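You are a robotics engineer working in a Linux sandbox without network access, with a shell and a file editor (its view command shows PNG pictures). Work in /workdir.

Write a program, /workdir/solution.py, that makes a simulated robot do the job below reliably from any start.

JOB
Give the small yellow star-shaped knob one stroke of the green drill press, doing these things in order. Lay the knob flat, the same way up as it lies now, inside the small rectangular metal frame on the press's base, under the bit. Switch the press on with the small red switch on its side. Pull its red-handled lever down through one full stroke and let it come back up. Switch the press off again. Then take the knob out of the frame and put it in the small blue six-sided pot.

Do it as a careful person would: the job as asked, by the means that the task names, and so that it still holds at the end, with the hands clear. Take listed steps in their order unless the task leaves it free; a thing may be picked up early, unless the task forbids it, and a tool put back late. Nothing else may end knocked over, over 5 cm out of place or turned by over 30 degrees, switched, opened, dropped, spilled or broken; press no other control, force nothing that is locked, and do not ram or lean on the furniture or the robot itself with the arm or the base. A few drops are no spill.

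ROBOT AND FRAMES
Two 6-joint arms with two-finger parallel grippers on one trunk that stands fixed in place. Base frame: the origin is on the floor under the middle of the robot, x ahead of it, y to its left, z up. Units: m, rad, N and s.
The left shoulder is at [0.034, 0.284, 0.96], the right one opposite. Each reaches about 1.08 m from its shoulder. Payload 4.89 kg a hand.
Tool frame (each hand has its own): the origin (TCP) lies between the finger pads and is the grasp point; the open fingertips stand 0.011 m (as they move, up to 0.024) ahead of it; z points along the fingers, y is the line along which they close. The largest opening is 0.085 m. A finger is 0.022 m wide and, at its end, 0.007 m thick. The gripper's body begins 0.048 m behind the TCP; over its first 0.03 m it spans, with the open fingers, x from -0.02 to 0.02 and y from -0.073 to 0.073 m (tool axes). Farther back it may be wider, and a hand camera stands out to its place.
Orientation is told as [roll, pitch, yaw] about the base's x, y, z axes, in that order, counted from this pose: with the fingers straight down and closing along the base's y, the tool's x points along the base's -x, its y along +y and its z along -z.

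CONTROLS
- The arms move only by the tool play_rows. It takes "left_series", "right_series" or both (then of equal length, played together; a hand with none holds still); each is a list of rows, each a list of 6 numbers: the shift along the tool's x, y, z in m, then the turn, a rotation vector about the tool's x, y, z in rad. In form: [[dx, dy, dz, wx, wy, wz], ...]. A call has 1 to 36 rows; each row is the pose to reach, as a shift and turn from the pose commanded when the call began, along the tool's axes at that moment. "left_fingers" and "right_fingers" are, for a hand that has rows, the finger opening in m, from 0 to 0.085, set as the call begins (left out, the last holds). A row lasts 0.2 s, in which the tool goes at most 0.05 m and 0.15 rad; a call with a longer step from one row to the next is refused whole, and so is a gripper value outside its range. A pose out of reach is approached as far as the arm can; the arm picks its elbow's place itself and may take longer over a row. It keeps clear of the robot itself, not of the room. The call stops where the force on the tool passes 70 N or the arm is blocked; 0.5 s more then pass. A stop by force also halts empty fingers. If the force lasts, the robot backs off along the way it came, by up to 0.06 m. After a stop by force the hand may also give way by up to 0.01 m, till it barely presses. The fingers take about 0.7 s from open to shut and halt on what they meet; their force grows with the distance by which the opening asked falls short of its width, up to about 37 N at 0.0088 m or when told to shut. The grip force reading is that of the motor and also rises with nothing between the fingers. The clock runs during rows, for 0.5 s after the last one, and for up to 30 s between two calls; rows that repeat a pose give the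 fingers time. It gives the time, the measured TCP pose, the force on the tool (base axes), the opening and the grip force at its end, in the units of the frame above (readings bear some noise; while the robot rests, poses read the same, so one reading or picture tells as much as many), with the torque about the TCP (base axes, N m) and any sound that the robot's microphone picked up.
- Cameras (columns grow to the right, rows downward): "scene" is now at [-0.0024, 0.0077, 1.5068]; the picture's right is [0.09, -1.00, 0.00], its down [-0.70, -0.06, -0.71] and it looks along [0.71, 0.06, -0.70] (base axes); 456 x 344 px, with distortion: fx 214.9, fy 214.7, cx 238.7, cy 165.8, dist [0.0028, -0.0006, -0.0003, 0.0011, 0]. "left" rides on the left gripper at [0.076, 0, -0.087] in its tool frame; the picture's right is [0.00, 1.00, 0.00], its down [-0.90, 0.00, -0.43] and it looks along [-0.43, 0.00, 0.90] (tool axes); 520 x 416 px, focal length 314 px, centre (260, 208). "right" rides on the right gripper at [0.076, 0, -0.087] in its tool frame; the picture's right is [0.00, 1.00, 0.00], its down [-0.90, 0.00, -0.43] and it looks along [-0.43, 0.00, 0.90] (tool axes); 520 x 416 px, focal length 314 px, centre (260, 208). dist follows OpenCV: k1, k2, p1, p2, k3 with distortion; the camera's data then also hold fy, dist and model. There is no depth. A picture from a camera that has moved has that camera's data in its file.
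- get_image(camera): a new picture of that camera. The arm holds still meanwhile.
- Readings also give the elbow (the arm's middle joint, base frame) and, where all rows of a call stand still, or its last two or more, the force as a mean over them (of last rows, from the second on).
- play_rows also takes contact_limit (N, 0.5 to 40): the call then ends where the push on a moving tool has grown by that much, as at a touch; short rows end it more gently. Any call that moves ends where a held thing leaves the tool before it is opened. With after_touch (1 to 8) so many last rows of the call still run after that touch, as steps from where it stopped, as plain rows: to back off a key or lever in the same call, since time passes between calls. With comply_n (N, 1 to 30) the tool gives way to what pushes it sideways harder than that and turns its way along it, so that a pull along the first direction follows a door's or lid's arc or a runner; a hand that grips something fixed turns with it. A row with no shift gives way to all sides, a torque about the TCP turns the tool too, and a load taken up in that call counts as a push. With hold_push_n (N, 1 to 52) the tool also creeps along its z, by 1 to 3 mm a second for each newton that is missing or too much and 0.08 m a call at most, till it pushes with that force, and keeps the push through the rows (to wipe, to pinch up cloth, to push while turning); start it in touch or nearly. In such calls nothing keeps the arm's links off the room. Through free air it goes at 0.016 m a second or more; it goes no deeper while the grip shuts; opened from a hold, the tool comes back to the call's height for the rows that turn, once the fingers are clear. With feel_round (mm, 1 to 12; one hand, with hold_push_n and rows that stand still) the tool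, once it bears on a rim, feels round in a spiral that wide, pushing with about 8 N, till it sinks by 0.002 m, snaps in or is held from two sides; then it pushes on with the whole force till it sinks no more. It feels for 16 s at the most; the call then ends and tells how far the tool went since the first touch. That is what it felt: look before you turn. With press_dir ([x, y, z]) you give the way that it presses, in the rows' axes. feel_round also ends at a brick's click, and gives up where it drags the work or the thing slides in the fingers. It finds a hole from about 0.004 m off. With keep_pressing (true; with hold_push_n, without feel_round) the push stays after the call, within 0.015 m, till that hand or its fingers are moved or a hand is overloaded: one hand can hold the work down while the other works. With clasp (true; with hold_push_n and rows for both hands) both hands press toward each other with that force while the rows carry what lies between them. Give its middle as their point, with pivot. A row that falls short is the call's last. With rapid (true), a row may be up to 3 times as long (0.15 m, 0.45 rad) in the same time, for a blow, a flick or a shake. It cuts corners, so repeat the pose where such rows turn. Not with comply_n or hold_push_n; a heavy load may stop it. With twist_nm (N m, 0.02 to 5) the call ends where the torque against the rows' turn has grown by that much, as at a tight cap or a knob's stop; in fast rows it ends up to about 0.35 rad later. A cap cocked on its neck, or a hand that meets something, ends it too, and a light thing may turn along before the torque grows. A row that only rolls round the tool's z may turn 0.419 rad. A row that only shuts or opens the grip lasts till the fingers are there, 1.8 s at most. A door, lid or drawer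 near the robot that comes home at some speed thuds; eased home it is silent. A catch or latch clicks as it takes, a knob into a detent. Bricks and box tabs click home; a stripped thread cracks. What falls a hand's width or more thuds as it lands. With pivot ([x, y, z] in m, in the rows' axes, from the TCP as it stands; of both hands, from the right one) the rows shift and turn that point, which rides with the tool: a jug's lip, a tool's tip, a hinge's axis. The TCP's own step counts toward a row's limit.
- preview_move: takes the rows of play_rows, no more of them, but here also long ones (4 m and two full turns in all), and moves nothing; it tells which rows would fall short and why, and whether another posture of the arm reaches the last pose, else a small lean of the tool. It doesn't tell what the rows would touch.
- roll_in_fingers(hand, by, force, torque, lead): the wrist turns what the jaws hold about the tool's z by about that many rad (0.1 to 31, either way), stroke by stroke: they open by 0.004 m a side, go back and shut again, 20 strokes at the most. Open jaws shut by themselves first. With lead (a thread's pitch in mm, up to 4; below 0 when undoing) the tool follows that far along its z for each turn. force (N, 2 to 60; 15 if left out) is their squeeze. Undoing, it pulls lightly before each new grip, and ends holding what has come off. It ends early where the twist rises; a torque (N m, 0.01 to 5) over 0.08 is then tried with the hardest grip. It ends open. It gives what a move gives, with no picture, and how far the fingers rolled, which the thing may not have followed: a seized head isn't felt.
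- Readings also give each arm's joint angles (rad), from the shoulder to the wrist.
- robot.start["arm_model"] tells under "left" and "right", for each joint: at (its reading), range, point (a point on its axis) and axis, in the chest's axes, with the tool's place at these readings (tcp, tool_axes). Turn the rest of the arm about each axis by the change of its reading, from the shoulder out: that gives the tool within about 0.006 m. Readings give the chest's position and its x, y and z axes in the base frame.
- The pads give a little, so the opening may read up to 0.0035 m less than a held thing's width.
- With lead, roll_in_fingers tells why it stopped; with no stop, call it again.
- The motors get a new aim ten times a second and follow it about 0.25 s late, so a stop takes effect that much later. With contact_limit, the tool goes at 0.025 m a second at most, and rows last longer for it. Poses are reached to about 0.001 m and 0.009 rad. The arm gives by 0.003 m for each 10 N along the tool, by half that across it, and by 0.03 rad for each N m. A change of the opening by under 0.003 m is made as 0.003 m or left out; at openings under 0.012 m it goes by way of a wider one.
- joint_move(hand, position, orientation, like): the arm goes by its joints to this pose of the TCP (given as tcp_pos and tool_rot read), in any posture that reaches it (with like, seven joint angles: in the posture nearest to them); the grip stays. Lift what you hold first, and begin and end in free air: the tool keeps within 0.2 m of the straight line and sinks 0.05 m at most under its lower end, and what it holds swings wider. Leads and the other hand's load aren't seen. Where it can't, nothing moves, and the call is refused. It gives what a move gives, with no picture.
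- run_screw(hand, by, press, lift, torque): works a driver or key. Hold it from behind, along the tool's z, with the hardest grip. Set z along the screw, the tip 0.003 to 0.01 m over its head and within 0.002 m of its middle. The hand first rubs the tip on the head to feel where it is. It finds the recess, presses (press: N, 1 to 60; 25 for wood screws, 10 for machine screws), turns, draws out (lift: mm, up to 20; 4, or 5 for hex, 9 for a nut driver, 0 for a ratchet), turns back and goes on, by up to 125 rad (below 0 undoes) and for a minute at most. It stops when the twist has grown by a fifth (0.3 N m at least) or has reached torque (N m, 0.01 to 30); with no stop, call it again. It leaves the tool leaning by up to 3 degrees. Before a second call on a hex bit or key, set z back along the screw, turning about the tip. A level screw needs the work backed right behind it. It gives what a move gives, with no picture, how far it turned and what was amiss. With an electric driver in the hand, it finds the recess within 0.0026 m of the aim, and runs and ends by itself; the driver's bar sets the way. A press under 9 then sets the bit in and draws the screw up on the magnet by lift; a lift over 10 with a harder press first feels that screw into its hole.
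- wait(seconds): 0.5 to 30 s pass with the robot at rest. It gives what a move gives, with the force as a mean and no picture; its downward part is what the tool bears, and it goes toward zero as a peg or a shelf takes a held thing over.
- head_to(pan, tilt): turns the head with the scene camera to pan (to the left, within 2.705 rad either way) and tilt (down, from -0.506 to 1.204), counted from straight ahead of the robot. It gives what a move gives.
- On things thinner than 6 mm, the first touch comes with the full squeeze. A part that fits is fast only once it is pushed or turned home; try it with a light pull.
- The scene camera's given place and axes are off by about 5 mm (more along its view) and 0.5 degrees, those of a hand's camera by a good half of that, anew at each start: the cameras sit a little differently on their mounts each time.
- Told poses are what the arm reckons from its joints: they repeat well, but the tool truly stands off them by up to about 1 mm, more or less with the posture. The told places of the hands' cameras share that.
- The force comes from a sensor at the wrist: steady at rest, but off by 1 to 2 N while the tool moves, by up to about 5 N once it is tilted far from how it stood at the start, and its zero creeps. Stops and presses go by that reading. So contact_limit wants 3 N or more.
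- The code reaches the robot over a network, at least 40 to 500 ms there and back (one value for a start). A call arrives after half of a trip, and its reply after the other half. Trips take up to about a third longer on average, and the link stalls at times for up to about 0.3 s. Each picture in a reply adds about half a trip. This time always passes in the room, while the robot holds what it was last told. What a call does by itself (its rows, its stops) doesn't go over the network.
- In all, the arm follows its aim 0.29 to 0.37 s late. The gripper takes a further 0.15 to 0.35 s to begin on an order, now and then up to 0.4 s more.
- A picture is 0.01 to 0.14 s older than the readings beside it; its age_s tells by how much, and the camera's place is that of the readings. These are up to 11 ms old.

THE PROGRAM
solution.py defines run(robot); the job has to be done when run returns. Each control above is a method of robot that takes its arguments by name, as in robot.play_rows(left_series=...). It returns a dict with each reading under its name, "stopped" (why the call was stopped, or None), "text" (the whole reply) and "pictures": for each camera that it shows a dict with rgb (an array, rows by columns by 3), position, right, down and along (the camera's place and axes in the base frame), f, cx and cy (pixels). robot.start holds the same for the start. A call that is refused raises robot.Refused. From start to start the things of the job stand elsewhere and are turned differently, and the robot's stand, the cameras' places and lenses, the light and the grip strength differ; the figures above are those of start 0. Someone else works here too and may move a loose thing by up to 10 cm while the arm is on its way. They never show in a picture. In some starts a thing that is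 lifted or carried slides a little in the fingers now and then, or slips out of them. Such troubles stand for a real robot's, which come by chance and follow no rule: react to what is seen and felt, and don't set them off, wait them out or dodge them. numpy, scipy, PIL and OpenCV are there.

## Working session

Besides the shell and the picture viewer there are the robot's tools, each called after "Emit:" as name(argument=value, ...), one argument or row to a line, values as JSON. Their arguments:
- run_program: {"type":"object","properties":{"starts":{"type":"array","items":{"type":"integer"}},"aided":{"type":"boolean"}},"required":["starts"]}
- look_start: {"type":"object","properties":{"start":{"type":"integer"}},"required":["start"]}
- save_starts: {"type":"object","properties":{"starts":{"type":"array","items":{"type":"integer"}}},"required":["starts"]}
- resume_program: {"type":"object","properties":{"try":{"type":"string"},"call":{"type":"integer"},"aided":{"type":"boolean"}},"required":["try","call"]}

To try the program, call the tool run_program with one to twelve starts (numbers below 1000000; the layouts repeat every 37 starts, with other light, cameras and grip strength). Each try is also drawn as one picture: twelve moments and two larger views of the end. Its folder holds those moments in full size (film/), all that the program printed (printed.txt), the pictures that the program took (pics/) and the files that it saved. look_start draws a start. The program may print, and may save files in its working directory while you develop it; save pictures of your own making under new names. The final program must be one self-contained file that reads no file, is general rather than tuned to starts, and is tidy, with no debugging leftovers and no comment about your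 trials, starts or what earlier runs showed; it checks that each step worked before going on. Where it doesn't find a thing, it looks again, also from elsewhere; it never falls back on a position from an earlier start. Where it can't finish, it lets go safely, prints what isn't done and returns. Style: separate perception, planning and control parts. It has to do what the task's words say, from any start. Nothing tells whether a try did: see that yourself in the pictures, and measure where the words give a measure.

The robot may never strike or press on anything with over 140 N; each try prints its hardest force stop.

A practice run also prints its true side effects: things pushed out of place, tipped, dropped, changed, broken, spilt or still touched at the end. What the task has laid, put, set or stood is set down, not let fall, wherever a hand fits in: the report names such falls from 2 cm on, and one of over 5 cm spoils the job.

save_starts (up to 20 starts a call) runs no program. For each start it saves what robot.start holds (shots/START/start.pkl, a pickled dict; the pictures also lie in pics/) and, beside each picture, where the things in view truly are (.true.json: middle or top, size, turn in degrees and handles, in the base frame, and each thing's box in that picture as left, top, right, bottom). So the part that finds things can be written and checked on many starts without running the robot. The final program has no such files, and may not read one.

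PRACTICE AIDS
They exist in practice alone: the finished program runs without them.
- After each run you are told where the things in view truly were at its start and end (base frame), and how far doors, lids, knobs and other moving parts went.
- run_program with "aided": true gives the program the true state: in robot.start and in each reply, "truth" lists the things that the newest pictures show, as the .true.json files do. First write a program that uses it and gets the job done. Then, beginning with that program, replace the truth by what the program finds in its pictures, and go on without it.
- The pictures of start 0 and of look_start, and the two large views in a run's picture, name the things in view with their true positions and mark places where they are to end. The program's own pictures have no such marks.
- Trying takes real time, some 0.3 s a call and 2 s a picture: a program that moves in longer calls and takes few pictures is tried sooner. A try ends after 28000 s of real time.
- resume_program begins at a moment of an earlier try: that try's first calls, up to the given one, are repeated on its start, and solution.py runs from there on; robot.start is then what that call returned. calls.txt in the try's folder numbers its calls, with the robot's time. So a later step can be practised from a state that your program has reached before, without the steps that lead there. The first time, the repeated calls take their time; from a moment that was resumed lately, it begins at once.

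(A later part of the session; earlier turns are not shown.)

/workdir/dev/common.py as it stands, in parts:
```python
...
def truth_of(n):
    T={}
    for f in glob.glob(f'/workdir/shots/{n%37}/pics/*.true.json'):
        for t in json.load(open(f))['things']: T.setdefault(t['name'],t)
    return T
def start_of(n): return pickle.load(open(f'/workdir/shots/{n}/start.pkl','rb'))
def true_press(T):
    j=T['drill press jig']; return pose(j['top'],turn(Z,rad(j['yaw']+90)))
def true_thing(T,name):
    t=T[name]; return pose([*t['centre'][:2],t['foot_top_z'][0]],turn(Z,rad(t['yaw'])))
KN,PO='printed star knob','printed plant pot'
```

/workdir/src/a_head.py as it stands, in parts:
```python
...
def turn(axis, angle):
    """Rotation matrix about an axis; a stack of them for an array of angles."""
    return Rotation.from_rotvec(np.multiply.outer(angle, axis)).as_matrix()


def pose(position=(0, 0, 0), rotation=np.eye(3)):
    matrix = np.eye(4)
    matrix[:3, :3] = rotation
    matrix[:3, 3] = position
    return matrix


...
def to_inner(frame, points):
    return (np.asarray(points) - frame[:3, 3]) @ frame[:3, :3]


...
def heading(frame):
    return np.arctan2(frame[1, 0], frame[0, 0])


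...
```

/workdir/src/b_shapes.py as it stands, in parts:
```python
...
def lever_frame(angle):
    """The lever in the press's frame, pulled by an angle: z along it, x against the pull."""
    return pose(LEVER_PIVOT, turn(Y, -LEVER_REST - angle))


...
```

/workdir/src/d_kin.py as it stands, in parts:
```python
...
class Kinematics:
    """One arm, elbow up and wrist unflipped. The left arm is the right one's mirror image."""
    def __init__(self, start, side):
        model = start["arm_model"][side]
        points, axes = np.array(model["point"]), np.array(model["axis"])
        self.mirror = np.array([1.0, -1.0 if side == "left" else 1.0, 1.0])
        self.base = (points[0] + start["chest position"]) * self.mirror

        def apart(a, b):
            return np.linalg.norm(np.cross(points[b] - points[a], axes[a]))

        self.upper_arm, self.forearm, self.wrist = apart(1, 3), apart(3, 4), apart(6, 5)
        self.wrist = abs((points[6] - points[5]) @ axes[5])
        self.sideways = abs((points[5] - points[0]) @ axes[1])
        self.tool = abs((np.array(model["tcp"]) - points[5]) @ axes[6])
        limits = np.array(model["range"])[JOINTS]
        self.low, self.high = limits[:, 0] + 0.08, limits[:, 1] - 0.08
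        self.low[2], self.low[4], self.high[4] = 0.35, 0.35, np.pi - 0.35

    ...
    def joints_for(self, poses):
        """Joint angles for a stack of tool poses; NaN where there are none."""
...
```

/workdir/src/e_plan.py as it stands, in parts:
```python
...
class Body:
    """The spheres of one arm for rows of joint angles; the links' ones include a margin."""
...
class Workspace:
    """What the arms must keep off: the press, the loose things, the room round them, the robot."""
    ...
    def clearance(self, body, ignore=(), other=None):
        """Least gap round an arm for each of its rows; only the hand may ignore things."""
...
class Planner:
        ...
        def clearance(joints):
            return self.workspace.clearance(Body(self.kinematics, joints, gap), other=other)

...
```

```bash
cd /workdir; cat dev/common.py dev/exp2.py dev/ba0.py dev/shp.py dev/feas.py dev/vis.py; cat solution.py
```

```text
import sys,glob
_ns={}
for f in sorted(glob.glob('/workdir/src/[a-z]_*.py')):
    exec(compile(open(f).read(),f,'exec'),globals())
np.set_printoptions(precision=4,suppress=True,linewidth=200)
import pickle,json
def truth_of(n):
    T={}
    for f in glob.glob(f'/workdir/shots/{n%37}/pics/*.true.json'):
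        for t in json.load(open(f))['things']: T.setdefault(t['name'],t)
    return T
def start_of(n): return pickle.load(open(f'/workdir/shots/{n}/start.pkl','rb'))
def true_press(T):
    j=T['drill press jig']; return pose(j['top'],turn(Z,rad(j['yaw']+90)))
def true_thing(T,name):
    t=T[name]; return pose([*t['centre'][:2],t['foot_top_z'][0]],turn(Z,rad(t['yaw'])))
KN,PO='printed star knob','printed plant pot'
import sys; sys.path.insert(0,'/workdir/dev')
from common import *
class Rig:
    def __init__(s,robot,n):
        s.robot=robot; s.T=truth_of(n); s.P=true_press(s.T); s.W=Workspace(s.P)
        s.W.put('pot',true_thing(s.T,PO),POT_RADIUS,POT_HEIGHT); s.W.put('knob',true_thing(s.T,KN),0.021,KNOB_HEIGHT)
        s.arms={h:Arm(robot,h) for h in('left','right')}; s.pl={h:Planner(a.kinematics,s.W) for h,a in s.arms.items()}
    def other(s,h):
        o=s.arms['left' if h=='right' else 'right']; return Body(o.kinematics,o.joints,o.gap)
    def move(s,h,G,need=0.005,fingers=None):
        a=s.arms[h]; c,q=s.pl[h].check([G],a.gap,other=s.other(h))
        if c<need: print('skip',c); return False
        way=s.pl[h].transit(a.joints,q[0],a.gap,s.other(h))
        if way is None: print('no way'); return False
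        a.follow(a.kinematics.tool_poses(way)[1:-1].tolist()+[G],fingers=fingers,rest=2); print(h,'c=%.3f'%c,len(way),offset(G,a.pose),a.stopped); return True
    def pic(s,h,tag=''):
        r=s.robot.get_image(camera=h); p=r['pictures'][h]
        s.k=getattr(s,'k',0)+1
        a=s.arms.get(h)
        pickle.dump(dict(pic=p,tool=None if a is None else a.pose,gap=None if a is None else a.gap,tag=tag,truth=r.get('truth'),tools={k:(v.pose,v.gap) for k,v in s.arms.items()}),open(f'p{s.k:02d}_{h}_{tag}.pkl','wb'))
        if a is not None: print('   cam',offset(a.pose@CAMERA_MOUNT,pose(p['position'],np.array([p['right'],p['down'],p['along']]).T)))
        return r
from common import *
from scipy.ndimage import gaussian_filter1d, map_coordinates
class V:
    def __init__(s,pic,tool=None,side='right'):
        s.rgb=pic['rgb'].astype(np.float32); R=np.array([pic['right'],pic['down'],pic['along']]).T
        s.told=pose(pic['position'],Rotation.from_matrix(R).as_matrix()); s.f,s.c=pic['f'],np.array([pic['cx'],pic['cy']])-0.5; s.tool=tool; s.side=side
    def project(s,cam,P): c=to_inner(cam,P); return s.f*c[...,:2]/c[...,2:]+s.c
    def sample(s,ch,uv): return map_coordinates(ch,[uv[...,1],uv[...,0]],order=1,cval=np.nan)
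def feats(hx,hy,h,dx,dz):
    F=[]
    for sg in(-1,1):
        for a in (-0.022,-0.011,0,0.011,0.022): F.append(((a,sg*hy,h),Y,0.0025,0))
        for a in (-0.012,0,0.012): F.append(((sg*hx,a,h),X,0.0025,0))
    for a in (-0.018,-0.006,0.006,0.018): F.append(((dx,a,dz),X,0.008,1))
    for a in (-0.003,0.003): F.append(((dx+a,0,dz),Y,0.027,1))
    return F
G0=np.array([0.0335,0.0235,0.005,-0.055,0.0005])
def measure(v,cam,G,reach):
    out=[]
    for i,(c,n,w,kind) in enumerate(feats(*G)):
        t=np.arange(-reach-w-0.003,reach+w+0.003,0.0001); a=np.cross(n,Z)
        P=np.array(c)+t[:,None,None]*n+np.linspace(-0.004,0.004,9)[:,None]*a*(0.5 if w>0.02 else 1)
        uv=v.project(cam,P); pr=v.sample(v.rgb[...,0] if kind==0 else -v.rgb[...,1],uv).mean(1)
        if np.isnan(pr).any(): continue
        W=int(round(w/1e-4)); k=np.r_[-np.ones(25)/50,np.ones(2*W+1)/(2*W+1),-np.ones(25)/50]
        r=np.convolve(pr,k,'valid'); j=int(r.argmax())+W+25
        if r.max()<12: continue
        lev=np.median(pr[j-W+5:j+W-4]); e=[]
        for sg in(-1,1):
            seg=pr[j+sg*np.arange(W-15,W+26)]; mid=(lev+seg[25:].min())/2
            b=np.nonzero((seg[:-1]>=mid)&(seg[1:]<mid))[0]
            if len(b): b=b[-1]; e.append(j+sg*(W-15+b+(seg[b]-mid)/(seg[b]-seg[b+1])))
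        if len(e)<2: continue
        tt=t[0]+np.mean(e)*1e-4
        out.append((i,v.project(cam,np.array(c)+tt*n),(e[1]-e[0])*0.1))
    return out
def fit(views,P0,usetool=False,free=True,sv=(0.0004,0.0012),truthP=False,log=True):
    nv=len(views); x=np.zeros(4+12+5+6*nv)
    def cams(x):
        P=P0@nudge(np.r_[x[:3],0,0,x[3]])
        return [inverse(P)@(v.tool@CAMERA_MOUNT if usetool else v.told)@nudge(x[21+6*i:27+6*i])@nudge(x[4:10] if v.side=='right' else x[10:16]) for i,v in enumerate(views)]
    for reach in (0.012,0.006,0.003,0.002):
        M=[measure(v,c,G0+x[16:21],reach) for v,c in zip(views,cams(x))]
        def res(x,raw=False):
            F=feats(*(G0+x[16:21])); C=np.array([f[0] for f in F]);N=np.array([f[1] for f in F]); r=[]
            for v,cam,m in zip(views,cams(x),M):
                if not m: r.append(np.zeros(0)); continue
                i=[a[0] for a in m]; uv=np.array([a[1] for a in m])
                p=v.project(cam,C[i]); d=unit(v.project(cam,C[i]+0.001*np.cross(N[i],Z))-p)
                r.append(((uv-p)[:,0]*d[:,1]-(uv-p)[:,1]*d[:,0]))
            if raw: return r
            r=np.concatenate(r)/0.25; r=r/np.sqrt(1+(r/2)**2)**0.5
            return np.r_[r,x[:4]/(1e-5 if truthP else 0.05),x[4:16]/np.tile([0.003]*3+[0.005]*3,2),x[16:21]/(0.002 if free and reach<0.005 else 1e-6),x[21:]/np.tile([sv[0]]*3+[sv[1]]*3,nv)]
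        s=least_squares(res,x,x_scale=0.001); x=s.x
    if log:
        print('cost',s.cost,'press',x[:4]*1000,'\nR',x[4:10]*1000,'\nL',x[10:16]*1000,'\nG',(G0+x[16:21])*1000)
        for i,(r,m) in enumerate(zip(res(x,True),M)): print(i,len(r),'rms %.2f'%r.std(),np.round(x[21+6*i:27+6*i]*1000,1),np.round(np.median([a[2] for a in m if a[0]<16]),1),np.round([a[2] for a in m if a[0] in(17,20)],1))
    return x,cams(x)
def loadpng(f):
    d=json.load(open(f.replace('.png','.json'))); d['rgb']=cv2.imread(f)[...,::-1]; return d
if __name__=='__main__':
    P=true_press(truth_of(35)); vs=[]
    for n in ('p01_right_v','p02_right_v','p03_right_v','p04_right_v','p05_right_v','p06_right_v','p10_left_v','p11_left_v','p18_left_f'):
        D=pickle.load(open(f'../runs/005_start35/{n}.pkl','rb')); vs.append(V(D['pic'],D['tool'],n.split('_')[1]))
    fit(vs,P,False);fit(vs,P,True)
    for n in ('004_right','009_right','013_right','016_right','018_right','021_right','026_right','033_left','036_left','043_left'):
        vs.append(V(loadpng(f'../runs/003_start35/pics/{n}.png'),None,n.split('_')[1]))
    x,c=fit(vs,P); pickle.dump(x,open('cal35.pkl','wb'))
from common import *
import vis
CAL={'right':np.array([-0.2397,-4.4761,3.705,0.6598,-3.7174,0.6835])/1000,'left':np.array([-1.8806,1.2326,-0.313,-4.3573,3.0552,-1.4421])/1000}
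P=true_press(truth_of(35))
def g(n,fr=P):
    p=vis.PP('../runs/005_start35/'+n+'.pkl'); c=inverse(fr)@p.D['tool']@CAMERA_MOUNT@nudge(CAL[n.split('_')[1]]); p.p,p.R=c[:3,3],c[:3,:3]; return p
def contour(p,mask,near,rad_):
    uv=p.proj(near)[0]; n,l,st,ce=cv2.connectedComponentsWithStats(mask.astype(np.uint8))
    i=1+np.argmin(np.linalg.norm(ce[1:]-uv,axis=1)+1000*(st[1:,4]<30))
    m=cv2.resize(cv2.GaussianBlur((l==i).astype(np.float32),(0,0),0.7),None,fx=4,fy=4)>0.5
    c=max(cv2.findContours(m.astype(np.uint8),cv2.RETR_EXTERNAL,cv2.CHAIN_APPROX_NONE)[0],key=len)[::4,0]
    uv=(c+0.5)/4; d=unit(np.c_[(uv-[p.cx,p.cy])/p.f,np.ones(len(uv))]@p.R.T)
    t=(np.array(near)-p.p)@d.T
    return p.p+(t[:,None]+np.linspace(-rad_,rad_,160))[...,None]*d[:,None]
if __name__=='__main__':
    k=to_inner(P,true_thing(truth_of(35),KN)[:3,3]);print(k)
    R=[]
    for n in('p07_right_k','p08_right_k','p09_right_k'):
        p=g(n);b,gr,r=p.im.astype(float).transpose(2,0,1); R.append(contour(p,(b<0.38*gr)&(gr>0.6*r),k+[0,0,0.012],0.03))
    R=np.vstack(R)
    def res(x):
        q=R-x[:3];a=np.arctan2(q[...,1],q[...,0])-x[3];rr=np.hypot(q[...,0],q[...,1])
        return np.minimum(extruded(rr-x[4]-x[5]*np.cos(5*a)-x[9]*np.cos(10*a),abs(q[...,2]-x[6]/2)-x[6]/2),extruded(rr-x[7],abs(q[...,2]-x[8]/2)-x[8]/2)).min(1)*1000
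    s=least_squares(res,[*k,0,0.018,0.003,0.012,0.008,0.024,0],x_scale=[.001]*3+[.05]+[.001]*6,loss='soft_l1',f_scale=0.3);print(s.x*1000,s.fun.std())
    k=to_inner(P,true_thing(truth_of(35),PO)[:3,3]);print(k)
    R=[]
    for n in('p14_left_p','p15_left_p','p01_right_v','p04_right_v'):
        p=g(n);b,gr,r=p.im.astype(float).transpose(2,0,1); R.append(contour(p,(b>1.3*gr)&(b>1.6*r),k+[0,0,0.03],0.06))
    R=np.vstack(R)
    def res(x):
        q=R-x[:3];a=wrap(np.arctan2(q[...,1],q[...,0])-x[3]-np.pi/6,np.pi/3);rr=np.hypot(q[...,0],q[...,1])*np.cos(a)
        return extruded(rr-(x[4]+(x[5]-x[4])*q[...,2]/x[6]),abs(q[...,2]-x[6]/2)-x[6]/2).min(1)*1000
    s=least_squares(res,[*k,rad(-22),0.022,0.031,0.056],x_scale=[.001]*3+[.05]+[.001]*3,loss='soft_l1',f_scale=0.3);print(s.x*1000,s.fun.std())
    rect=vis.rect
    Q=P@pose(s.x[:3],turn(Z,s.x[3]))
    a=rect(g('p14_left_p',Q),(0,0,0.056),(1,0,0),(0,1,0),(-0.045,0.045),(-0.045,0.045),res=0.0002,st=0.01,gamma=0.45)
    b=rect(g('p14_left_p',Q),(0,0,0.006),(1,0,0),(0,1,0),(-0.045,0.045),(-0.045,0.045),res=0.0002,st=0.01,gamma=0.35)
    c=rect(g('p12_left_v'),(0,0.046,0),(1,0,0),(0,0,1),(0.03,0.12),(0.13,0.22),res=0.0002,st=0.01)
    d=rect(g('p04_right_v'),(0.077,0,0),(0,1,0),(0,0,1),(-0.01,0.08),(0.13,0.22),res=0.0002,st=0.01)
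    e=rect(g('p05_right_v'),(0,-0.05,0),(1,0,0),(0,0,1),(-0.09,0.045),(0.25,0.385),res=0.0003,st=0.01)
    f=rect(g('p01_right_v'),(0,0,0),(1,0,0),(0,1,0),(-0.1,0.125),(-0.1125,0.1125),res=0.0005,st=0.02)
    h=rect(g('p04_right_v'),(0,0,0),(0,1,0),(0,0,1),(-0.0675,0.0675),(0.05,0.185),res=0.0003,st=0.01)
    i=rect(g('p11_left_v'),(0,0.02,0),(1,0,0),(0,0,1),(-0.07,0.155),(0.135,0.36),res=0.0005,st=0.02)
    vis.sheet([cv2.resize(x,(450,450)) for x in(a,b,c,d,e,f,h,i)],4)
from common import *
import collections
def lever_pose(a,swing,lean,flip):
    R=turn(Z,swing)@turn(X,-lean)@np.array([[0,1,0],[0,0,1],[1,0,0]])@turn(Z,np.pi*flip)
    return lever_frame(a)@pose([0,0,0.187],R)@pose([0,0,-0.013])
def ev(K,W,poses,gap,ignore=()):
    q=K.joints_for(np.array(poses))
    if np.isnan(q).any() or (len(q)>1 and np.abs(np.diff(q,axis=0)).max()>0.8): return -1,None
    B=Body(K,q,gap)
    return W.clearance(B,ignore).min(),q
print(lever_pose(0,rad(30),rad(0),0)[:3,:3], lever_pose(0,0,rad(30),0)[:3,:3])
seen=set();cnt=collections.Counter()
for n in range(37):
    T=truth_of(n);P=true_press(T);s=start_of(n)
    key=tuple(np.round(P[:2,3],2))+(round(heading(P),2),)
    if key in seen: continue
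    seen.add(key)
    W=Workspace(P);W.put('pot',P@pose([-0.13,-0.05,-0.02]),POT_RADIUS,POT_HEIGHT)
    print(n,np.array(key))
    for h in('right','left'):
        K=Kinematics(s,h)
        res=[]
        if h=='right':
         for s0,s1,l0,l1,flip in itertools.product((-20,0,20,40),(0,25,45),(0,20,40,60,80),(0,20,40,60),(0,1)):
            t=np.linspace(0,1,8)
            c,q=ev(K,W,[P@lever_pose(LEVER_STROKE*u,rad(s0+(s1-s0)*u),rad(l0+(l1-l0)*u),flip) for u in t],0.032,('handle','rod'))
            if c>0.001: res.append((s0,s1,l0,l1,flip,round(c*1000))); cnt[res[-1][:5]]+=1
        res.sort(key=lambda r:abs(r[0])+abs(r[1])+0.3*abs(r[2]-r[3]))
        sw=[]
        for tilt in (75,60,50,40,30):
          for az in (-90,-75,-105,-60):
            for flip in(0,1):
              R=leaning(rad(az),rad(tilt))@turn(Z,np.pi*flip)
              G=pose(SWITCH_OFF+[0,-0.003,0],R)@pose([0,0,-fingertip(0.016)]); G=shifted(G,Y*(0.011*abs(R[1,0])+0.015*abs(R[1,1])))
              c,q=ev(K,W,[P@G,P@G@pose([0,0,-0.06])],0.016,('switch',))
              if c>0.0: sw.append((tilt,az,flip))
        print('   ',h,'lever',len(res),res[:3],'switch',len(sw),sw[:3])
print(cnt.most_common(12))
import json,cv2,numpy as np
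from lib0 import *
class Pic:
    def __init__(s,f,frame=None):
        s.im=cv2.imread(f); d=json.load(open(f.replace('.png','.json'))); s.d=d
        s.p=np.array(d['position']); R=np.array([d['right'],d['down'],d['along']]).T
        u,_,v=np.linalg.svd(R); s.R=u@v
        s.f,s.cx,s.cy=d['f'],d['cx'],d['cy']
        if frame is not None:
            o,yaw=frame; A=rz(yaw); s.p=A.T@(s.p-np.array(o)); s.R=A.T@s.R
    def proj(s,X):
        c=(np.atleast_2d(X)-s.p)@s.R; return np.c_[s.f*c[:,0]/c[:,2]+s.cx,s.f*c[:,1]/c[:,2]+s.cy]
    def ray(s,u,v): return unit(s.R@[(u-s.cx)/s.f,(v-s.cy)/s.f,1])
    def onz(s,u,v,z): d=s.ray(u,v); return s.p+d*(z-s.p[2])/d[2]
    def ony(s,u,v,y): d=s.ray(u,v); return s.p+d*(y-s.p[1])/d[1]
    def crop(s,c,half,out=600,lines=(),gain=1.0,grid=True):
        u,v=s.proj(c)[0] if len(c)==3 else c
        u0,v0=int(u-half),int(v-half); k=out/(2*half)
        M=np.array([[k,0,-k*u0],[0,k,-k*v0]],float)
        im=cv2.warpAffine(s.im,M,(out,out),flags=cv2.INTER_CUBIC); im=np.clip(im*gain,0,255).astype(np.uint8)
        for L in lines:
            q=(s.proj(L)-.5-[u0,v0])*k
            cv2.polylines(im,[np.int32(q*16)],False,(255,0,255),1,cv2.LINE_AA,4)
        if grid:
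          st=10 if half<=60 else 20 if half<130 else 50
          for a in range((u0//st+1)*st,u0+2*half,st): x=int((a-u0)*k); cv2.line(im,(x,0),(x,8),(0,255,255)); cv2.putText(im,str(a),(x-10,20),0,0.35,(0,255,255))
          for a in range((v0//st+1)*st,v0+2*half,st): x=int((a-v0)*k); cv2.line(im,(0,x),(8,x),(0,255,255)); cv2.putText(im,str(a),(9,x+4),0,0.35,(0,255,255))
        return im
def tri(obs):
    A=np.zeros((3,3));b=np.zeros(3)
    for p,u,v in obs:
        d=p.ray(u,v);M=np.eye(3)-np.outer(d,d);A+=M;b+=M@p.p
    return np.linalg.solve(A,b)
def box(lo,hi):
    x0,y0,z0=lo;x1,y1,z1=hi
    L=[np.array([[x0,y0,z],[x1,y0,z],[x1,y1,z],[x0,y1,z],[x0,y0,z]]) for z in (z0,z1)]
    return L+[np.array([[x,y,z0],[x,y,z1]]) for x in(x0,x1) for y in (y0,y1)]
def circ(c,r,n=48,ax=(0,0,1)):
    ax=unit(ax);a=unit(np.cross(ax,[1,0.1,0.01]));b=np.cross(ax,a);t=np.linspace(0,2*np.pi,n)[:,None]
    return np.array(c)+r*(np.cos(t)*a+np.sin(t)*b)
def cyl(a,b,r):
    a=np.array(a,float);b=np.array(b,float);return [circ(a,r,ax=b-a),circ(b,r,ax=b-a)]
def sheet(ims,cols,f='/workdir/dev/m.png'):
    ims=list(ims)
    while len(ims)%cols: ims.append(ims[0]*0)
    cv2.imwrite(f,np.vstack([np.hstack(ims[i:i+cols]) for i in range(0,len(ims),cols)]))
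class PP(Pic):
    def __init__(s,f,frame=None):
        s.D=pickle.load(open(f,'rb')) if isinstance(f,str) else f; d=s.D['pic']; s.im=np.ascontiguousarray(d['rgb'][...,::-1]); s.d=d
        s.p=np.array(d['position']); R=np.array([d['right'],d['down'],d['along']]).T
        u,_,v=np.linalg.svd(R); s.R=u@v
        s.f,s.cx,s.cy=d['f'],d['cx'],d['cy']
        if frame is not None:
            s.p=frame[:3,:3].T@(s.p-frame[:3,3]); s.R=frame[:3,:3].T@s.R
def rect(p,o,ex,ey,xr,yr,res=0.0003,gamma=0.6,lines=(),st=0.02):
    xs=np.arange(xr[0],xr[1],res);ys=np.arange(yr[1],yr[0],-res)
    Xg=np.array(o)+xs[None,:,None]*np.array(ex)+ys[:,None,None]*np.array(ey)
    uv=(p.proj(Xg.reshape(-1,3))-0.5).reshape(len(ys),len(xs),2).astype(np.float32)
    im=cv2.remap(p.im,uv[...,0],uv[...,1],cv2.INTER_CUBIC); im=(255*(im/255.)**gamma).astype(np.uint8)
    for a in np.arange(np.ceil(xr[0]/st)*st,xr[1],st):
        x=int((a-xr[0])/res); im[::6,x]=(0,255,255); cv2.putText(im,'%d'%round(a*1000),(x-8,12),0,.35,(0,255,255))
    for a in np.arange(np.ceil(yr[0]/st)*st,yr[1]-1e-6,st):
        y=min(int((yr[1]-a)/res),len(ys)-1); im[y,::6]=(0,255,255); cv2.putText(im,'%d'%round(a*1000),(0,y),0,.35,(0,255,255))
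    for c in lines: cv2.circle(im,(int((c[0]-xr[0])/res),int((yr[1]-c[1])/res)),int(c[2]/res),(255,0,255))
    return im
import sys; sys.path.insert(0,'/workdir/dev')
from exp2 import *
def run(robot):
    g=Rig(robot,35);P=g.P
    def shot(h,t,d,az,sl,roll=0,tag='v'):
        if g.move(h,P@viewing(np.array(t),d,rad(az),rad(sl),rad(roll))): g.pic(h,tag)
    g.move('left',pose([0.3,0.45,1.15],FINGERS_DOWN))
    k=to_inner(P,true_thing(g.T,KN)[:3,3]); p=to_inner(P,true_thing(g.T,PO)[:3,3])
    shot('right',(0,0,0),0.4,0,35)
    shot('right',(0,0,0),0.25,0,40)
    shot('right',(0,0,0),0.25,50,35)
    shot('right',(0,0,0),0.25,-50,35)
    shot('right',(0,0,0),0.2,0,65)
    shot('right',(0.03,0,0.17),0.38,0,80)
    shot('right',(0.03,0,0.2),0.33,55,70)
    shot('right',(0.03,0,0.25),0.25,90,70)
    shot('right',k,0.17,0,25,tag='k')
    shot('right',k,0.17,0,70,tag='k')
    shot('right',k,0.17,30,45,tag='k')
    g.move('right',pose([0.35,-0.45,1.15],FINGERS_DOWN))
    shot('left',(0,0,0),0.25,0,40)
    shot('left',(0,0,0),0.25,-70,35)
    shot('left',(0,0,0),0.25,30,35)
    shot('left',(0.03,0,0.17),0.36,-85,85)
    shot('left',(0.07,0.03,0.175),0.17,-85,85)
    shot('left',(0.07,0.03,0.175),0.2,-30,85)
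    shot('left',p,0.2,0,25,tag='p')
    shot('left',p,0.22,-20,65,tag='p')
    g.move('left',pose([0.42,0.15,1.12],FINGERS_DOWN@turn(Z,0)),fingers=0.016)
    for az in (90,):
      if g.move('right',viewing(np.array([0.42,0.15,1.17]),0.28,rad(az),rad(85))): g.pic('right','g')
    g.move('left',pose([0.42,0.15,1.12],FINGERS_DOWN@turn(Z,np.pi/2)),fingers=0.016); g.pic('right','g'); g.pic('left','f')
    g.arms['left'].stay(5,0.035); g.pic('right','g')
    g.move('left',pose([0.42,0.15,1.12],FINGERS_DOWN@turn(Z,-np.pi/2))); g.pic('right','g')
```

View /workdir/start0/pics/000_scene.png

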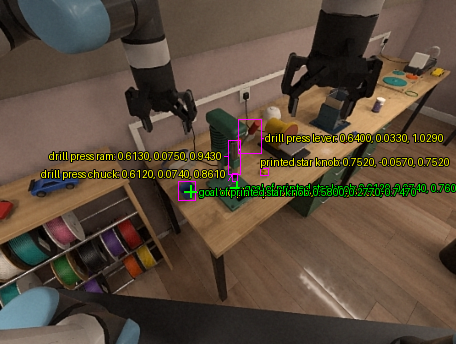

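```bash
cd /workdir; ls runs/005_start35 runs/005_start35/pics; python3 -c "
import sys; sys.path.insert(0,'dev')
from common import *
seen={}
for n in range(37):
    T=truth_of(n);P=true_press(T)
    k=to_inner(P,true_thing(T,KN)[:3,3]);p=to_inner(P,true_thing(T,PO)[:3,3])
    print(n,P[:2,3],round(np.degrees(heading(P))),k,p, np.array(start_of(n)['chest position']))
print(json.dumps(truth_of(0),indent=0)[:3000])
"
```

```text
runs/005_start35:
calls.txt
film
film.png
p01_right_v.pkl
p02_right_v.pkl
p03_right_v.pkl
p04_right_v.pkl
p05_right_v.pkl
p06_right_v.pkl
p07_right_k.pkl
p08_right_k.pkl
p09_right_k.pkl
p10_left_v.pkl
p11_left_v.pkl
p12_left_v.pkl
p13_left_v.pkl
p14_left_p.pkl
p15_left_p.pkl
p16_right_g.pkl
p17_right_g.pkl
p18_left_f.pkl
p19_right_g.pkl
p20_right_g.pkl
pics
printed.txt
solution.py

runs/005_start35/pics:
000_left.json
000_left.png
000_right.json
000_right.png
000_scene.json
000_scene.png
004_right.json
004_right.png
006_right.json
006_right.png
009_right.json
009_right.png
011_right.json
011_right.png
014_right.json
014_right.png
016_right.json
016_right.png
019_right.json
019_right.png
021_right.json
021_right.png
024_right.json
024_right.png
028_left.json
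028_left.png
031_left.json
031_left.png
033_left.json
033_left.png
036_left.json
036_left.png
038_left.json
038_left.png
041_left.json
041_left.png
045_right.json
045_right.png
047_right.json
047_right.png
048_left.json
048_left.png
051_right.json
051_right.png
052_right.json
052_right.png
0 [0.612 0.074] 45 [ 0.0064 -0.1916 -0.02  ] [ 0.1209  0.1662 -0.02  ] [0.   0.   0.96]
1 [ 0.685 -0.08 ] 0 [ 0.05  -0.138 -0.02 ] [-0.079  0.11  -0.02 ] [-0.      0.      0.9602]
2 [0.612 0.074] 45 [-0.0127 -0.1768 -0.02  ] [ 0.0537  0.1782 -0.02  ] [ 0.0001 -0.0002  0.96  ]
3 [0.682 0.074] 45 [-0.0438 -0.1089 -0.02  ] [-0.1237  0.087  -0.02  ] [-0.0001  0.      0.9602]
4 [ 0.485 -0.08 ] 0 [ 0.132 -0.178 -0.02 ] [ 0.09   0.113 -0.02 ] [-0.      0.      0.9601]
5 [0.612 0.003] 45 [ 0.0983 -0.2072 -0.02  ] [-0.0636  0.1725 -0.02  ] [ 0.     -0.0001  0.9599]
6 [0.718 0.039] 45 [-0.1492 -0.2807 -0.02  ] [-0.1237 -0.0318 -0.02  ] [ 0.0002 -0.0001  0.9599]
7 [0.647 0.109] 45 [-0.1237 -0.1662 -0.02  ] [ 0.1153  0.1789 -0.02  ] [ 0.0001 -0.0001  0.9601]
8 [ 0.535 -0.03 ] 0 [ 0.055 -0.148 -0.02 ] [-0.106  0.015 -0.02 ] [ 0.0002 -0.0001  0.9601]
9 [0.682 0.074] 45 [-0.1004  0.0368 -0.02  ] [-0.1294  0.1888 -0.02  ] [ 0.   -0.    0.96]
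10 [0.718 0.039] 45 [-0.1386 -0.1824 -0.02  ] [-0.1153  0.0686 -0.02  ] [-0.0001 -0.0002  0.9597]
11 [ 0.824 -0.067] 45 [-0.1237 -0.0148 -0.02  ] [ 0.1534  0.1874 -0.02  ] [-0.0002  0.0001  0.96  ]
12 [0.753 0.074] 45 [-0.1103 -0.157  -0.02  ] [ 0.0658  0.111  -0.02  ] [-0.     -0.0001  0.96  ]
13 [0.612 0.074] 45 [ 0.029  -0.2157 -0.02  ] [ 0.0898  0.1039 -0.02  ] [ 0.     -0.0002  0.96  ]
14 [0.682 0.074] 45 [-0.0962 -0.2461 -0.02  ] [-0.1223 -0.0148 -0.02  ] [ 0.0002 -0.0001  0.96  ]
15 [0.682 0.003] 45 [-0.0841 -0.1082 -0.02  ] [-0.1301  0.1344 -0.02  ] [-0.0001 -0.0002  0.9599]
16 [0.385 0.02 ] 0 [ 0.142 -0.161 -0.02 ] [-0.047  0.104 -0.02 ] [ 0.0001 -0.0001  0.96  ]
17 [ 0.685 -0.08 ] 0 [ 0.137 -0.114 -0.02 ] [-0.056  0.176 -0.02 ] [ 0.     -0.0001  0.96  ]
18 [0.785 0.02 ] 0 [ 0.109 -0.107 -0.02 ] [ 0.071  0.116 -0.02 ] [-0.0001 -0.0002  0.96  ]
19 [0.718 0.109] 45 [ 0.0233 -0.2779 -0.02  ] [-0.1195 -0.0078 -0.02  ] [-0.0001  0.0001  0.96  ]
20 [0.541 0.074] 45 [ 0.1195 -0.1478 -0.02  ] [-0.1124  0.1563 -0.02  ] [ 0.0001 -0.0001  0.9599]
21 [0.785 0.02 ] 0 [ 0.136 -0.218 -0.02 ] [-0.02   0.188 -0.02 ] [-0.      0.0001  0.96  ]
22 [0.612 0.074] 45 [ 0.0156 -0.1245 -0.02  ] [-0.0325  0.1683 -0.02  ] [0.0002 0.     0.9601]
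23 [0.682 0.074] 45 [-0.1527 -0.2107 -0.02  ] [-0.0078  0.2044 -0.02  ] [0.0001 0.0001 0.96  ]
24 [0.612 0.003] 45 [ 0.0962 -0.239  -0.02  ] [ 0.1344  0.1683 -0.02  ] [-0.     -0.      0.9599]
25 [0.647 0.109] 45 [ 0.0834 -0.2432 -0.02  ] [-0.1195  0.0304 -0.02  ] [-0.0001  0.      0.96  ]
26 [0.682 0.074] 45 [-0.0948 -0.0255 -0.02  ] [-0.1266  0.0926 -0.02  ] [-0.0001  0.      0.9599]
27 [ 0.535 -0.43 ] 0 [ 0.127 -0.218 -0.02 ] [-0.136 -0.05  -0.02 ] [-0.0001 -0.      0.96  ]
28 [ 0.835 -0.13 ] 0 [-0.094  0.092 -0.02 ] [-0.069  0.199 -0.02 ] [-0.0003 -0.      0.96  ]
29 [0.541 0.074] 45 [ 0.1273 -0.2602 -0.02  ] [ 0.017   0.1301 -0.02  ] [-0.0001  0.0002  0.9601]
30 [0.682 0.074] 45 [-0.0049 -0.1308 -0.02  ] [-0.0113  0.1909 -0.02  ] [-0.0001 -0.      0.96  ]
31 [0.753 0.074] 45 [ 0.0382 -0.2729 -0.02  ] [ 0.0693  0.1881 -0.02  ] [0.     0.     0.9599]
32 [0.682 0.074] 45 [-0.1556 -0.2927 -0.02  ] [-0.0134  0.111  -0.02  ] [0.   0.   0.96]
33 [0.682 0.074] 45 [-0.0127 -0.2093 -0.02  ] [ 0.0714  0.186  -0.02  ] [ 0.   -0.    0.96]
34 [ 0.535 -0.43 ] 0 [ 0.117 -0.245 -0.02 ] [-0.011  0.156 -0.02 ] [ 0.     -0.0001  0.9602]
35 [ 0.635 -0.03 ] 0 [ 0.07  -0.133 -0.02 ] [-0.017  0.135 -0.02 ] [ 0.0001 -0.0001  0.96  ]
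36 [0.682 0.074] 45 [ 0.0064 -0.2086 -0.02  ] [-0.1301  0.1739 -0.02  ] [-0.0001 -0.      0.96  ]
{
"printed star knob": {
"name": "printed star knob",
"centre": [
0.752,
-0.057,
0.752
],
"size": [
0.04,
0.038,
0.024
],
"yaw": 112.0,
"tilt": 0,
"foot_top_z": [
0.74,
0.764
],
"box": [
260,
168,
268,
175
]
},
"drill press jig": {
"name": "drill press jig",
"top": [
0.612,
0.074,
0.76
],
"size": [
0.042,
0.062
],
"yaw": -45.0
},
"drill press power switch": {
"name": "drill press power switch",
"centre": [
0.642,
0.159,
0.935
],
"handles": [
[
0.641,
0.161,
0.935
]
],
"moves": "slides",
"axis": [
-0.71,
-0.71,
0.0
],
"now": 0.0,
"shut_open": [
0.0,
0.014
]
},
"drill press lever": {
"name": "drill press lever",
"centre": [
0.64,
0.033,
1.029
],
"handles": [
[
0.615,
0.007,
1.092
]
],
"moves": "turns",
"axis": [
0.71,
-0.71,
0.0
],
"pivot": [
0.679,
0.071,
0.935
],
"now": -0.0,
"shut_open": [
0.0,
78.0
],
"box": [
238,
119,
261,
153
]
},
"printed plant pot": {
"name": "printed plant pot",
"centre": [
0.58,
0.277,
0.768
],
"size": [
0.072,
0.062,
0.056
],
"yaw": 18.0,
"tilt": 0,
"foot_top_z": [
0.74,
0.796
],
"box": [
178,
181,
195,
200
]
},
"drill press ram": {
"name": "drill press ram",
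"centre": [
0.613,
0.075,
0.943
],
"moves": "slides",
"axis": [
0.0,
0.0,
-1.0
],
"now": -0.0,
"shut_open": [
0.0,
0.055
],
"box": [
228,
140,
240,
174
]
},
"drill press chuck": {
"name": "drill press chuck",
"centre": [
0.612,
0.074,
0.861
],
"moves": "turns",
"axis": [
0.0,
0.0,
1.0
],
"pivot": [
0.612,
0.074,
0.86
],
"now": 0.0,
"shut_open": [
0.0,
360.0
],
"box": [
232,
173,
237,
181
]
}
}
```

```bash
cd /workdir; python3 -c "
import cv2,numpy as np
fs=['004_right','006_right','011_right','014_right','016_right','021_right','033_left','036_left','038_left']
ims=[cv2.imread(f'runs/005_start35/pics/{f}.png') for f in fs]
ims=[(255*(i/255.)**0.7).astype(np.uint8) for i in ims]
cv2.imwrite('dev/m.png',np.vstack([np.hstack(ims[i:i+3]) for i in (0,3,6)]))"
```

```text
(no output)
```

View /workdir/dev/m.png

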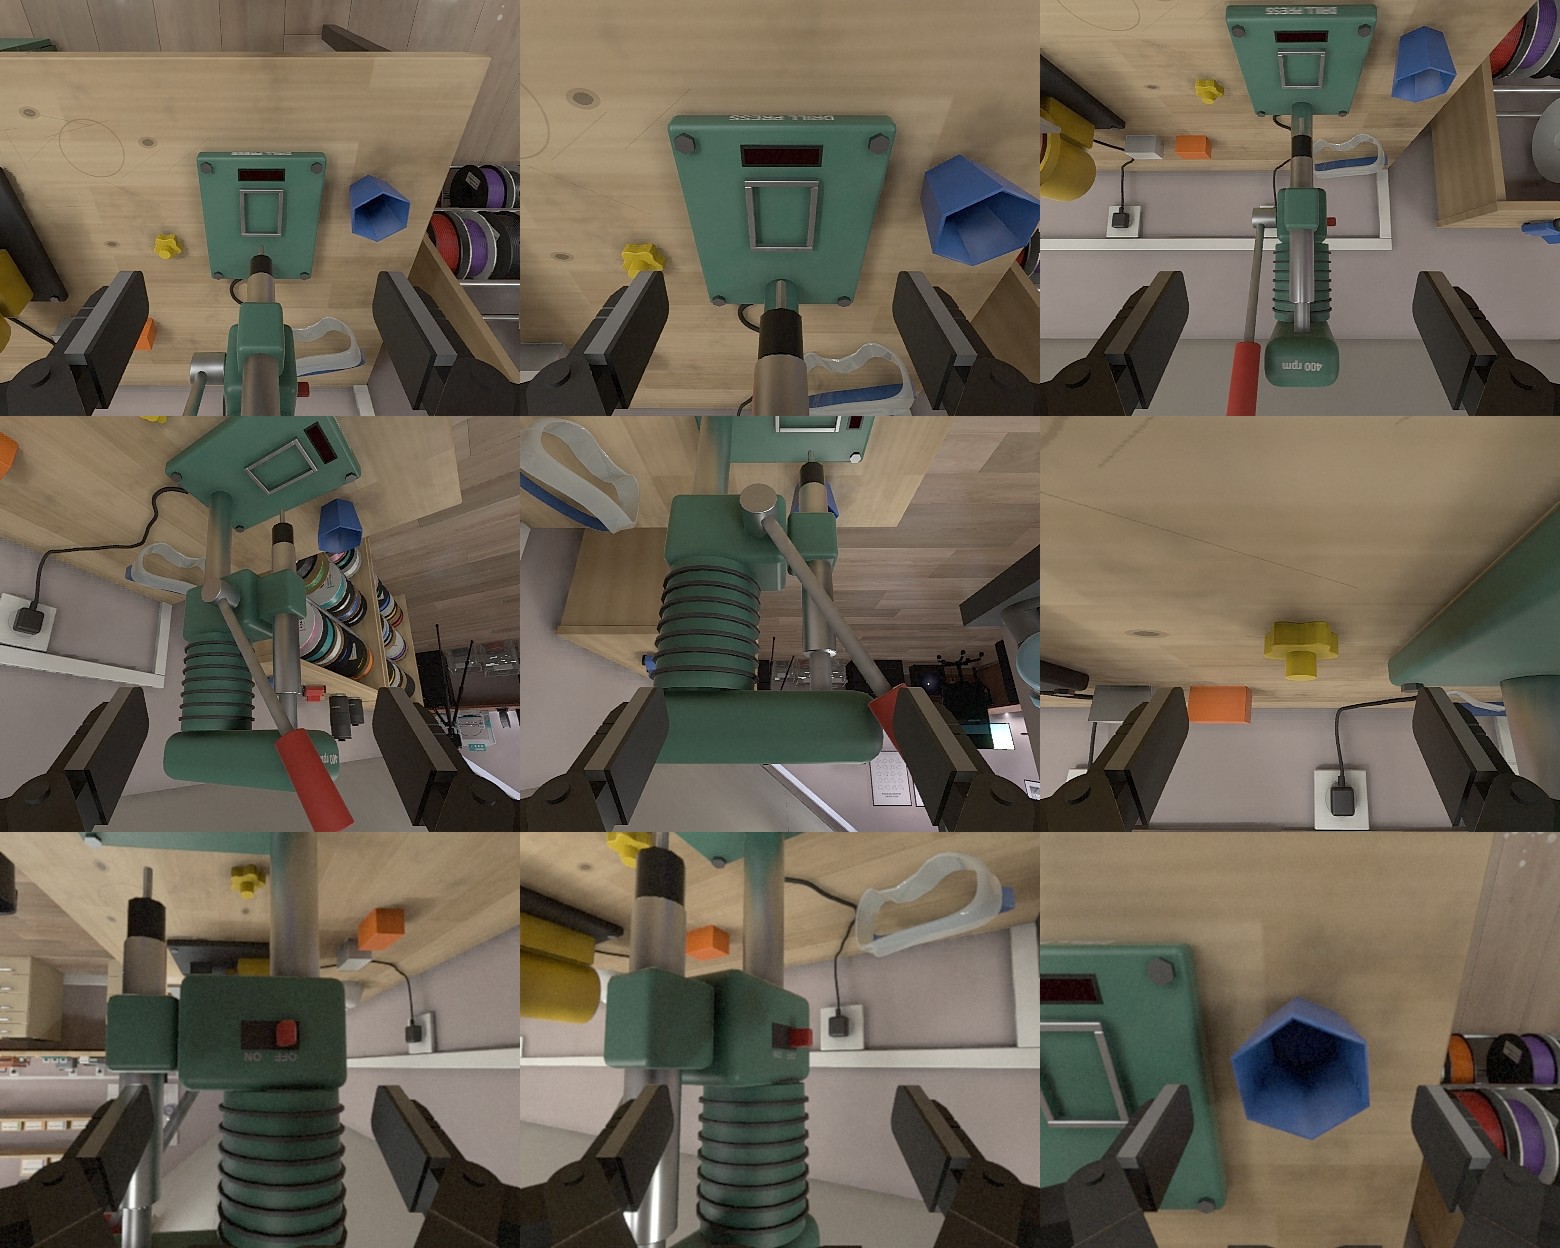

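```bash
cd /workdir/dev; cat > feas2.py <<'EOF'
from common import *
print(np.array(start_of(0)['arm_model']['right']['range']))
def lever_pose(a,swing,lean,flip):
    R=turn(Z,swing)@turn(X,-lean)@np.array([[0,1,0],[0,0,1],[1,0,0]])@turn(Z,np.pi*flip)
    return lever_frame(a)@pose([0,0,0.19],R)@pose([0,0,-0.008])
SW=np.arange(-180,180,15);LE=np.arange(-45,91,15)
for n in (16,4):
  T=truth_of(n);P=true_press(T);s=start_of(n);W=Workspace(P);W.put('pot',true_thing(T,PO),POT_RADIUS,POT_HEIGHT)
  for h in('right','left'):
    K=Kinematics(s,h)
    for flip in(0,1):
      print(n,h,flip); rows=[]
      for l in LE:
        line='%4d '%l
        for u in np.linspace(0,1,5):
          q=K.joints_for(np.array([P@lever_pose(u*LEVER_STROKE,rad(sw),rad(l),flip) for sw in SW]))
          ok=~np.isnan(q).any(1); c=np.full(len(q),-1.)
          if ok.any(): c[ok]=W.clearance(Body(K,q[ok],0.032),('handle','rod'))
          line+=''.join('#' if x>0.01 else '+' if x>0.002 else '.' if x>-1 else ' ' for x in c)+'|'
        print(line)
EOF
python3 feas2.py
```

```text
[[-2.9671  2.9671]
 [-1.6581  1.9548]
 [ 0.      0.    ]
 [ 0.0349  2.8623]
 [-1.1519  4.7648]
 [-2.9671  2.9671]
 [-3.0543  3.0543]]
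16 right 0
 -45 ........# ..............|........  ...##.........|........ ...###++.......|........ ...####+.......|....... ....#####.......|
 -30 ........# ..............|......... ...##.........|......... ...####.......|........  ...+###.......|........ ....####.......|
 -15 .........  .  ..........|.......... .  #+........|..........    ###.....#+|..........    ###...+#..|......... .   ######....|
   0 ......        ..........|#+.........   ##++.....+|+..........   ###+..+###|...........    #######..|...........     ####....|
  15 ....     ##+ ...........|##........   #######..+#|##.........   ##########|#+.........    #########|+...........    ########|
  30 ...     ###+.......+.+#+|##+.        ############|##.........   ##########|#..........    #########|............   .####+##+|
  45 +...  .+ ##+......++###+|##.    .################|#+......      ##########|#............ .#####+.##|..............  ##....+.|
  60 +......+ ##+......++####|#..    + ###############|.         ############+.|   ........   ###...... |..............  ..      |
  75 +......++ #++.....++####|+...+++## ##############|.        .#######+......|             .....      | .............          |
  90 +......++ ##+......++###|++#######  #############|.......... .............|                        |..  ....................|
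16 right 1
 -45 ........#.........  ....|........#....##..  .....|............###++ ......|............#### .......|............#### .......|
 -30 ........#........   ....|.............##.. ......|.............### .......|.............+#  .......|.............## #.......|
 -15 ............  ..   .....|............  #  .......|...........   # #......+|...........    ##...++..|...........    #####....|
   0 ......          ........|#+.........   ##++.....+|+..........   ###+....##|...........    #######..|...........     ####....|
  15 ....     ##+ ...........|##........   #####+...+#|##.........   ####...+##|#+.........    #########|+...........    ########|
  30       .+###+.......+.+#+|##+.        #########+##|##.........   ##########|#..........    #########|............   .####+##+|
  45  ...  .++##+......++##  |##.    .################|#+......      ##########|#............ .#####+.##|..............  ##....+.|
  60 +......++##+......++##  |  .    +################|.         .###########+.|   ........   ###...... |..............  ..      |
  75 +......++##++.....++#  #|###++++###############  |        .....####+......|             .....      | .............          |
  90 +......++###+......++ ##|############++#######  #|...................... .|                        |..............  ........|
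16 left 0
 -45 ... ....................|... ....................|... ...........++.......|.... ...........+.......|....  ..................|
 -30 ..  ....................|.. ...........#........ | # ...........###...... |  . ..........###.....# |  .  ................###|
 -15     ..................  |  +..........##+......  |  ...........+###.....# |  ............###...+## |  ...............+######|
   0  .     ...............  |  #.........####++..... | #...........####+..+## | ............+##########|  ...............######.|
  15 ......   ..+............|##   ......#########..+#|# ..........+###########| ............##########+|..............########+ |
  30 .....     .+.......+.+#+|###      .+#############|#  .........############| ............########## |..............###.+###  |
  45 +... ..  ..+......++###+|#####.    .#############|##    ....++############|  ..........+###..######|..............+.....+.  |
  60 +..  ..++..+......++####|#### .    ..############|###..      .+###########|    ..................#+|..............     ...  |
  75 +.. ...++##++.....++####|### +++++...+###########|....        ............|.                  .....|............            |
  90 +.  ...++###+......++###|## #######+.+###########|.. .....................|                        |.......... .............|
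16 left 1
 -45 .................  .....|..................  ....|...............++..  ...|................+... ...|..................... ..|
 -30 .................   ....|..............#....  .. | .............###...  . |  ............###.... . |  .................... .|
 -15     ..............      | #+..........##+.....   | +...........+###.....  |  ............###...++# |  ...............+##### |
   0  .     ...............  |  #.........####++..... | #...........####+....# | ............+##########|  ...............######.|
  15 ......   ..+............|##   ......#######+...+#|# ..........+#####...+##| ............##########+|..............########+ |
  30 .......     .......+.+#+|###      .+##########+##|#  .........############| ............########## |..............###.+###  |
  45 +......  .#+  ....++###+|####+.    .#############|##    ....++############|  ..........+###..######|..............+.....+.  |
  60 +......++##+.  ...++####|####..    .  ###########|##...      .+###########|    ..................#.|..............     ...  |
  75 +......++##++. ...++####|####+++++++## ##########|.....        ...........|.                  .....|............            |
  90 +......++###+.  ...++###|+############# #######+.|.............. .........|                        |...................... .|
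4 right 0
 -45 ....... ................|....... ....+##.........|....... ....###++.......|....... ....####+.......|......  ....#####.......|
 -30 .......  ...............|........ ....##.........|.......  ....####.......|....... .....+###.......|....... .....####.......|
 -15 .......+ ..+............|........ ..####+........|........ ..######.....#.|........ ...#####...++..|.......  ....########...|
   0 .....        ...........|#+.....+  #  ###++.....+|+#......  .  ####+..+###|++#.....  .###########+.|+.......  .. #  #######.|
  15 ..           ...........|#+........   #######..+#|##.......    ###########|##.......      #########|#......... .     #######|
  30 ..      ###+.......+.+#+|#.          ############|+........     ##########|++........      #######+|.+..........     ####+.+|
  45 +...... +##+......++###+|+.          ############|.   .....     +########+|  .......        #####. |...........      +##.   |
  60 +...... +##+......++####|.....## ################|               ########.|   .......       ####.  |  .........    .  ..    |
  75 +......  ##++.....++####|.+##### ################|......  ##############..|      .....     ###+..  |...  ............     ..|
  90 +......+ ###+......++###|######## ###############|+######  ############+..|                        |....  ..................|
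4 right 1
 -45 .......+..........  ....|............+##... .....|............###++  .....|............####+ ......|............##### ......|
 -30 .......+.........   ....|.............##..  .....|.............#### ......|.............+### ......|.............###  ......|
 -15 .......+...+....    ....|...........####+   .....|...........#####  ......|............#### ...++..|.............### ####...|
   0 .....        .     .....|#+.....+###  ##   .....+|+#.........  ##  +....##|+++........####  #####+.|+........... #   ######.|
  15 ..           ...........|#+......+.     ###+...+#|##.......+#    ###...+##|##.........     ########|+...........     #######|
  30  .   ..+###+.......+    |#.          #########+##|+........     ##########|++........      #######+|............     ####+.+|
  45 +......++##+......++   +|     ..     ##########  |.   .....     +########+|  .......        #####. |...........      +##.   |
  60 +......++##+......++  ##|#+...################  #|               #######  |   .......       ####.  | ..........    .  .     |
  75 +......++##++.....++ ###|####################  ##|+......+############# #+|    .......     ###+ .  |.................     ..|
  90 +......++###+......+ ###|#################### ###|#########+..+######  ###|                        |................  ......|
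4 left 0
 -45 ...                 ....|... ....           .....|... ...         +.......| ..  ..        .+.......|....  .      ...........|
 -30                     ... | . .....          ....  |   .....        #.....  |   ....        ##.....# |    ..        .......###|
 -15                    ...  |     ....        .....  |  +.....        #.....# |  .....       .##...+## |  ....        ...#######|
   0 ....               ...  |##     ..        +..... |#  ......      ##+..+###|# ......      +#########|. .....      #+.+#######|
  15 .......           ......|###     ..      ####..+#|#    ....    ###########|#  .....     ###########|  .....      ###########|
  30 .....     ..     ..+.+#+|#####.    .+############|##     .....+###########|.   ...... .+.##########|  ......    .+.#######. |
  45 +...  .. ..+......++###+|#####+.   .+############|###.       .+###########|.    .........+#########|   ......  .... .+###.. |
  60 +... ..+++.+......++####|####  .   ..############|####...     .+##########|..     ..      .+#######|    .........     ..... |
  75 +.. ...++##++.....++####|###  ###+#...###########|####+       ..+#########|....             ..+++..|       ....        ...  |
  90 +.. ...++###+......++###|##  #######++###########|+++ +++++++.....++++++++|                        |                        |
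4 left 1
 -45 ...                 ....|........            ....|.......         +..  ...| ......        .+...  ..|.......      ........ ..|
 -30                     ... | .......          .  .  | .......        #....   |  .....        ##.....  |   ...        ........  |
 -15                         |     ....        .....  |  +.....        #...... |  .....       .##...++# |  ....        ...######+|
   0 ....               ...  |##     ..        +..... |#  ......      ##+....##|# ......      +#########|. .....      #+.+#######|
  15 .......           ......|###     ..      ##+...+#|#    ....    #####...+##|#  .....     ###########|  .....      ###########|
  30 .......          ..+.+#+|#####.    .+#########+##|##     .....+###########|.   ...... .+.##########|  ......    .+.#######. |
  45 +....... .++  ....++###+|#####..   .+############|###.       .+###########|.    .........+#########|   ......  .... .+###.. |
  60 +......++##+.  ...++####|######.   .+  ##########|###....     .+##########|..     ..      .+#######|    .........     ..... |
  75 +......++##++.  ..++####|########+####  #########|+.....      . +#########|....             ..+++..|       .....        ..  |
  90 +......++###+.. ...++###|+#############  #######+|....+++++++++++ +++++++.|                        |                        |
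```

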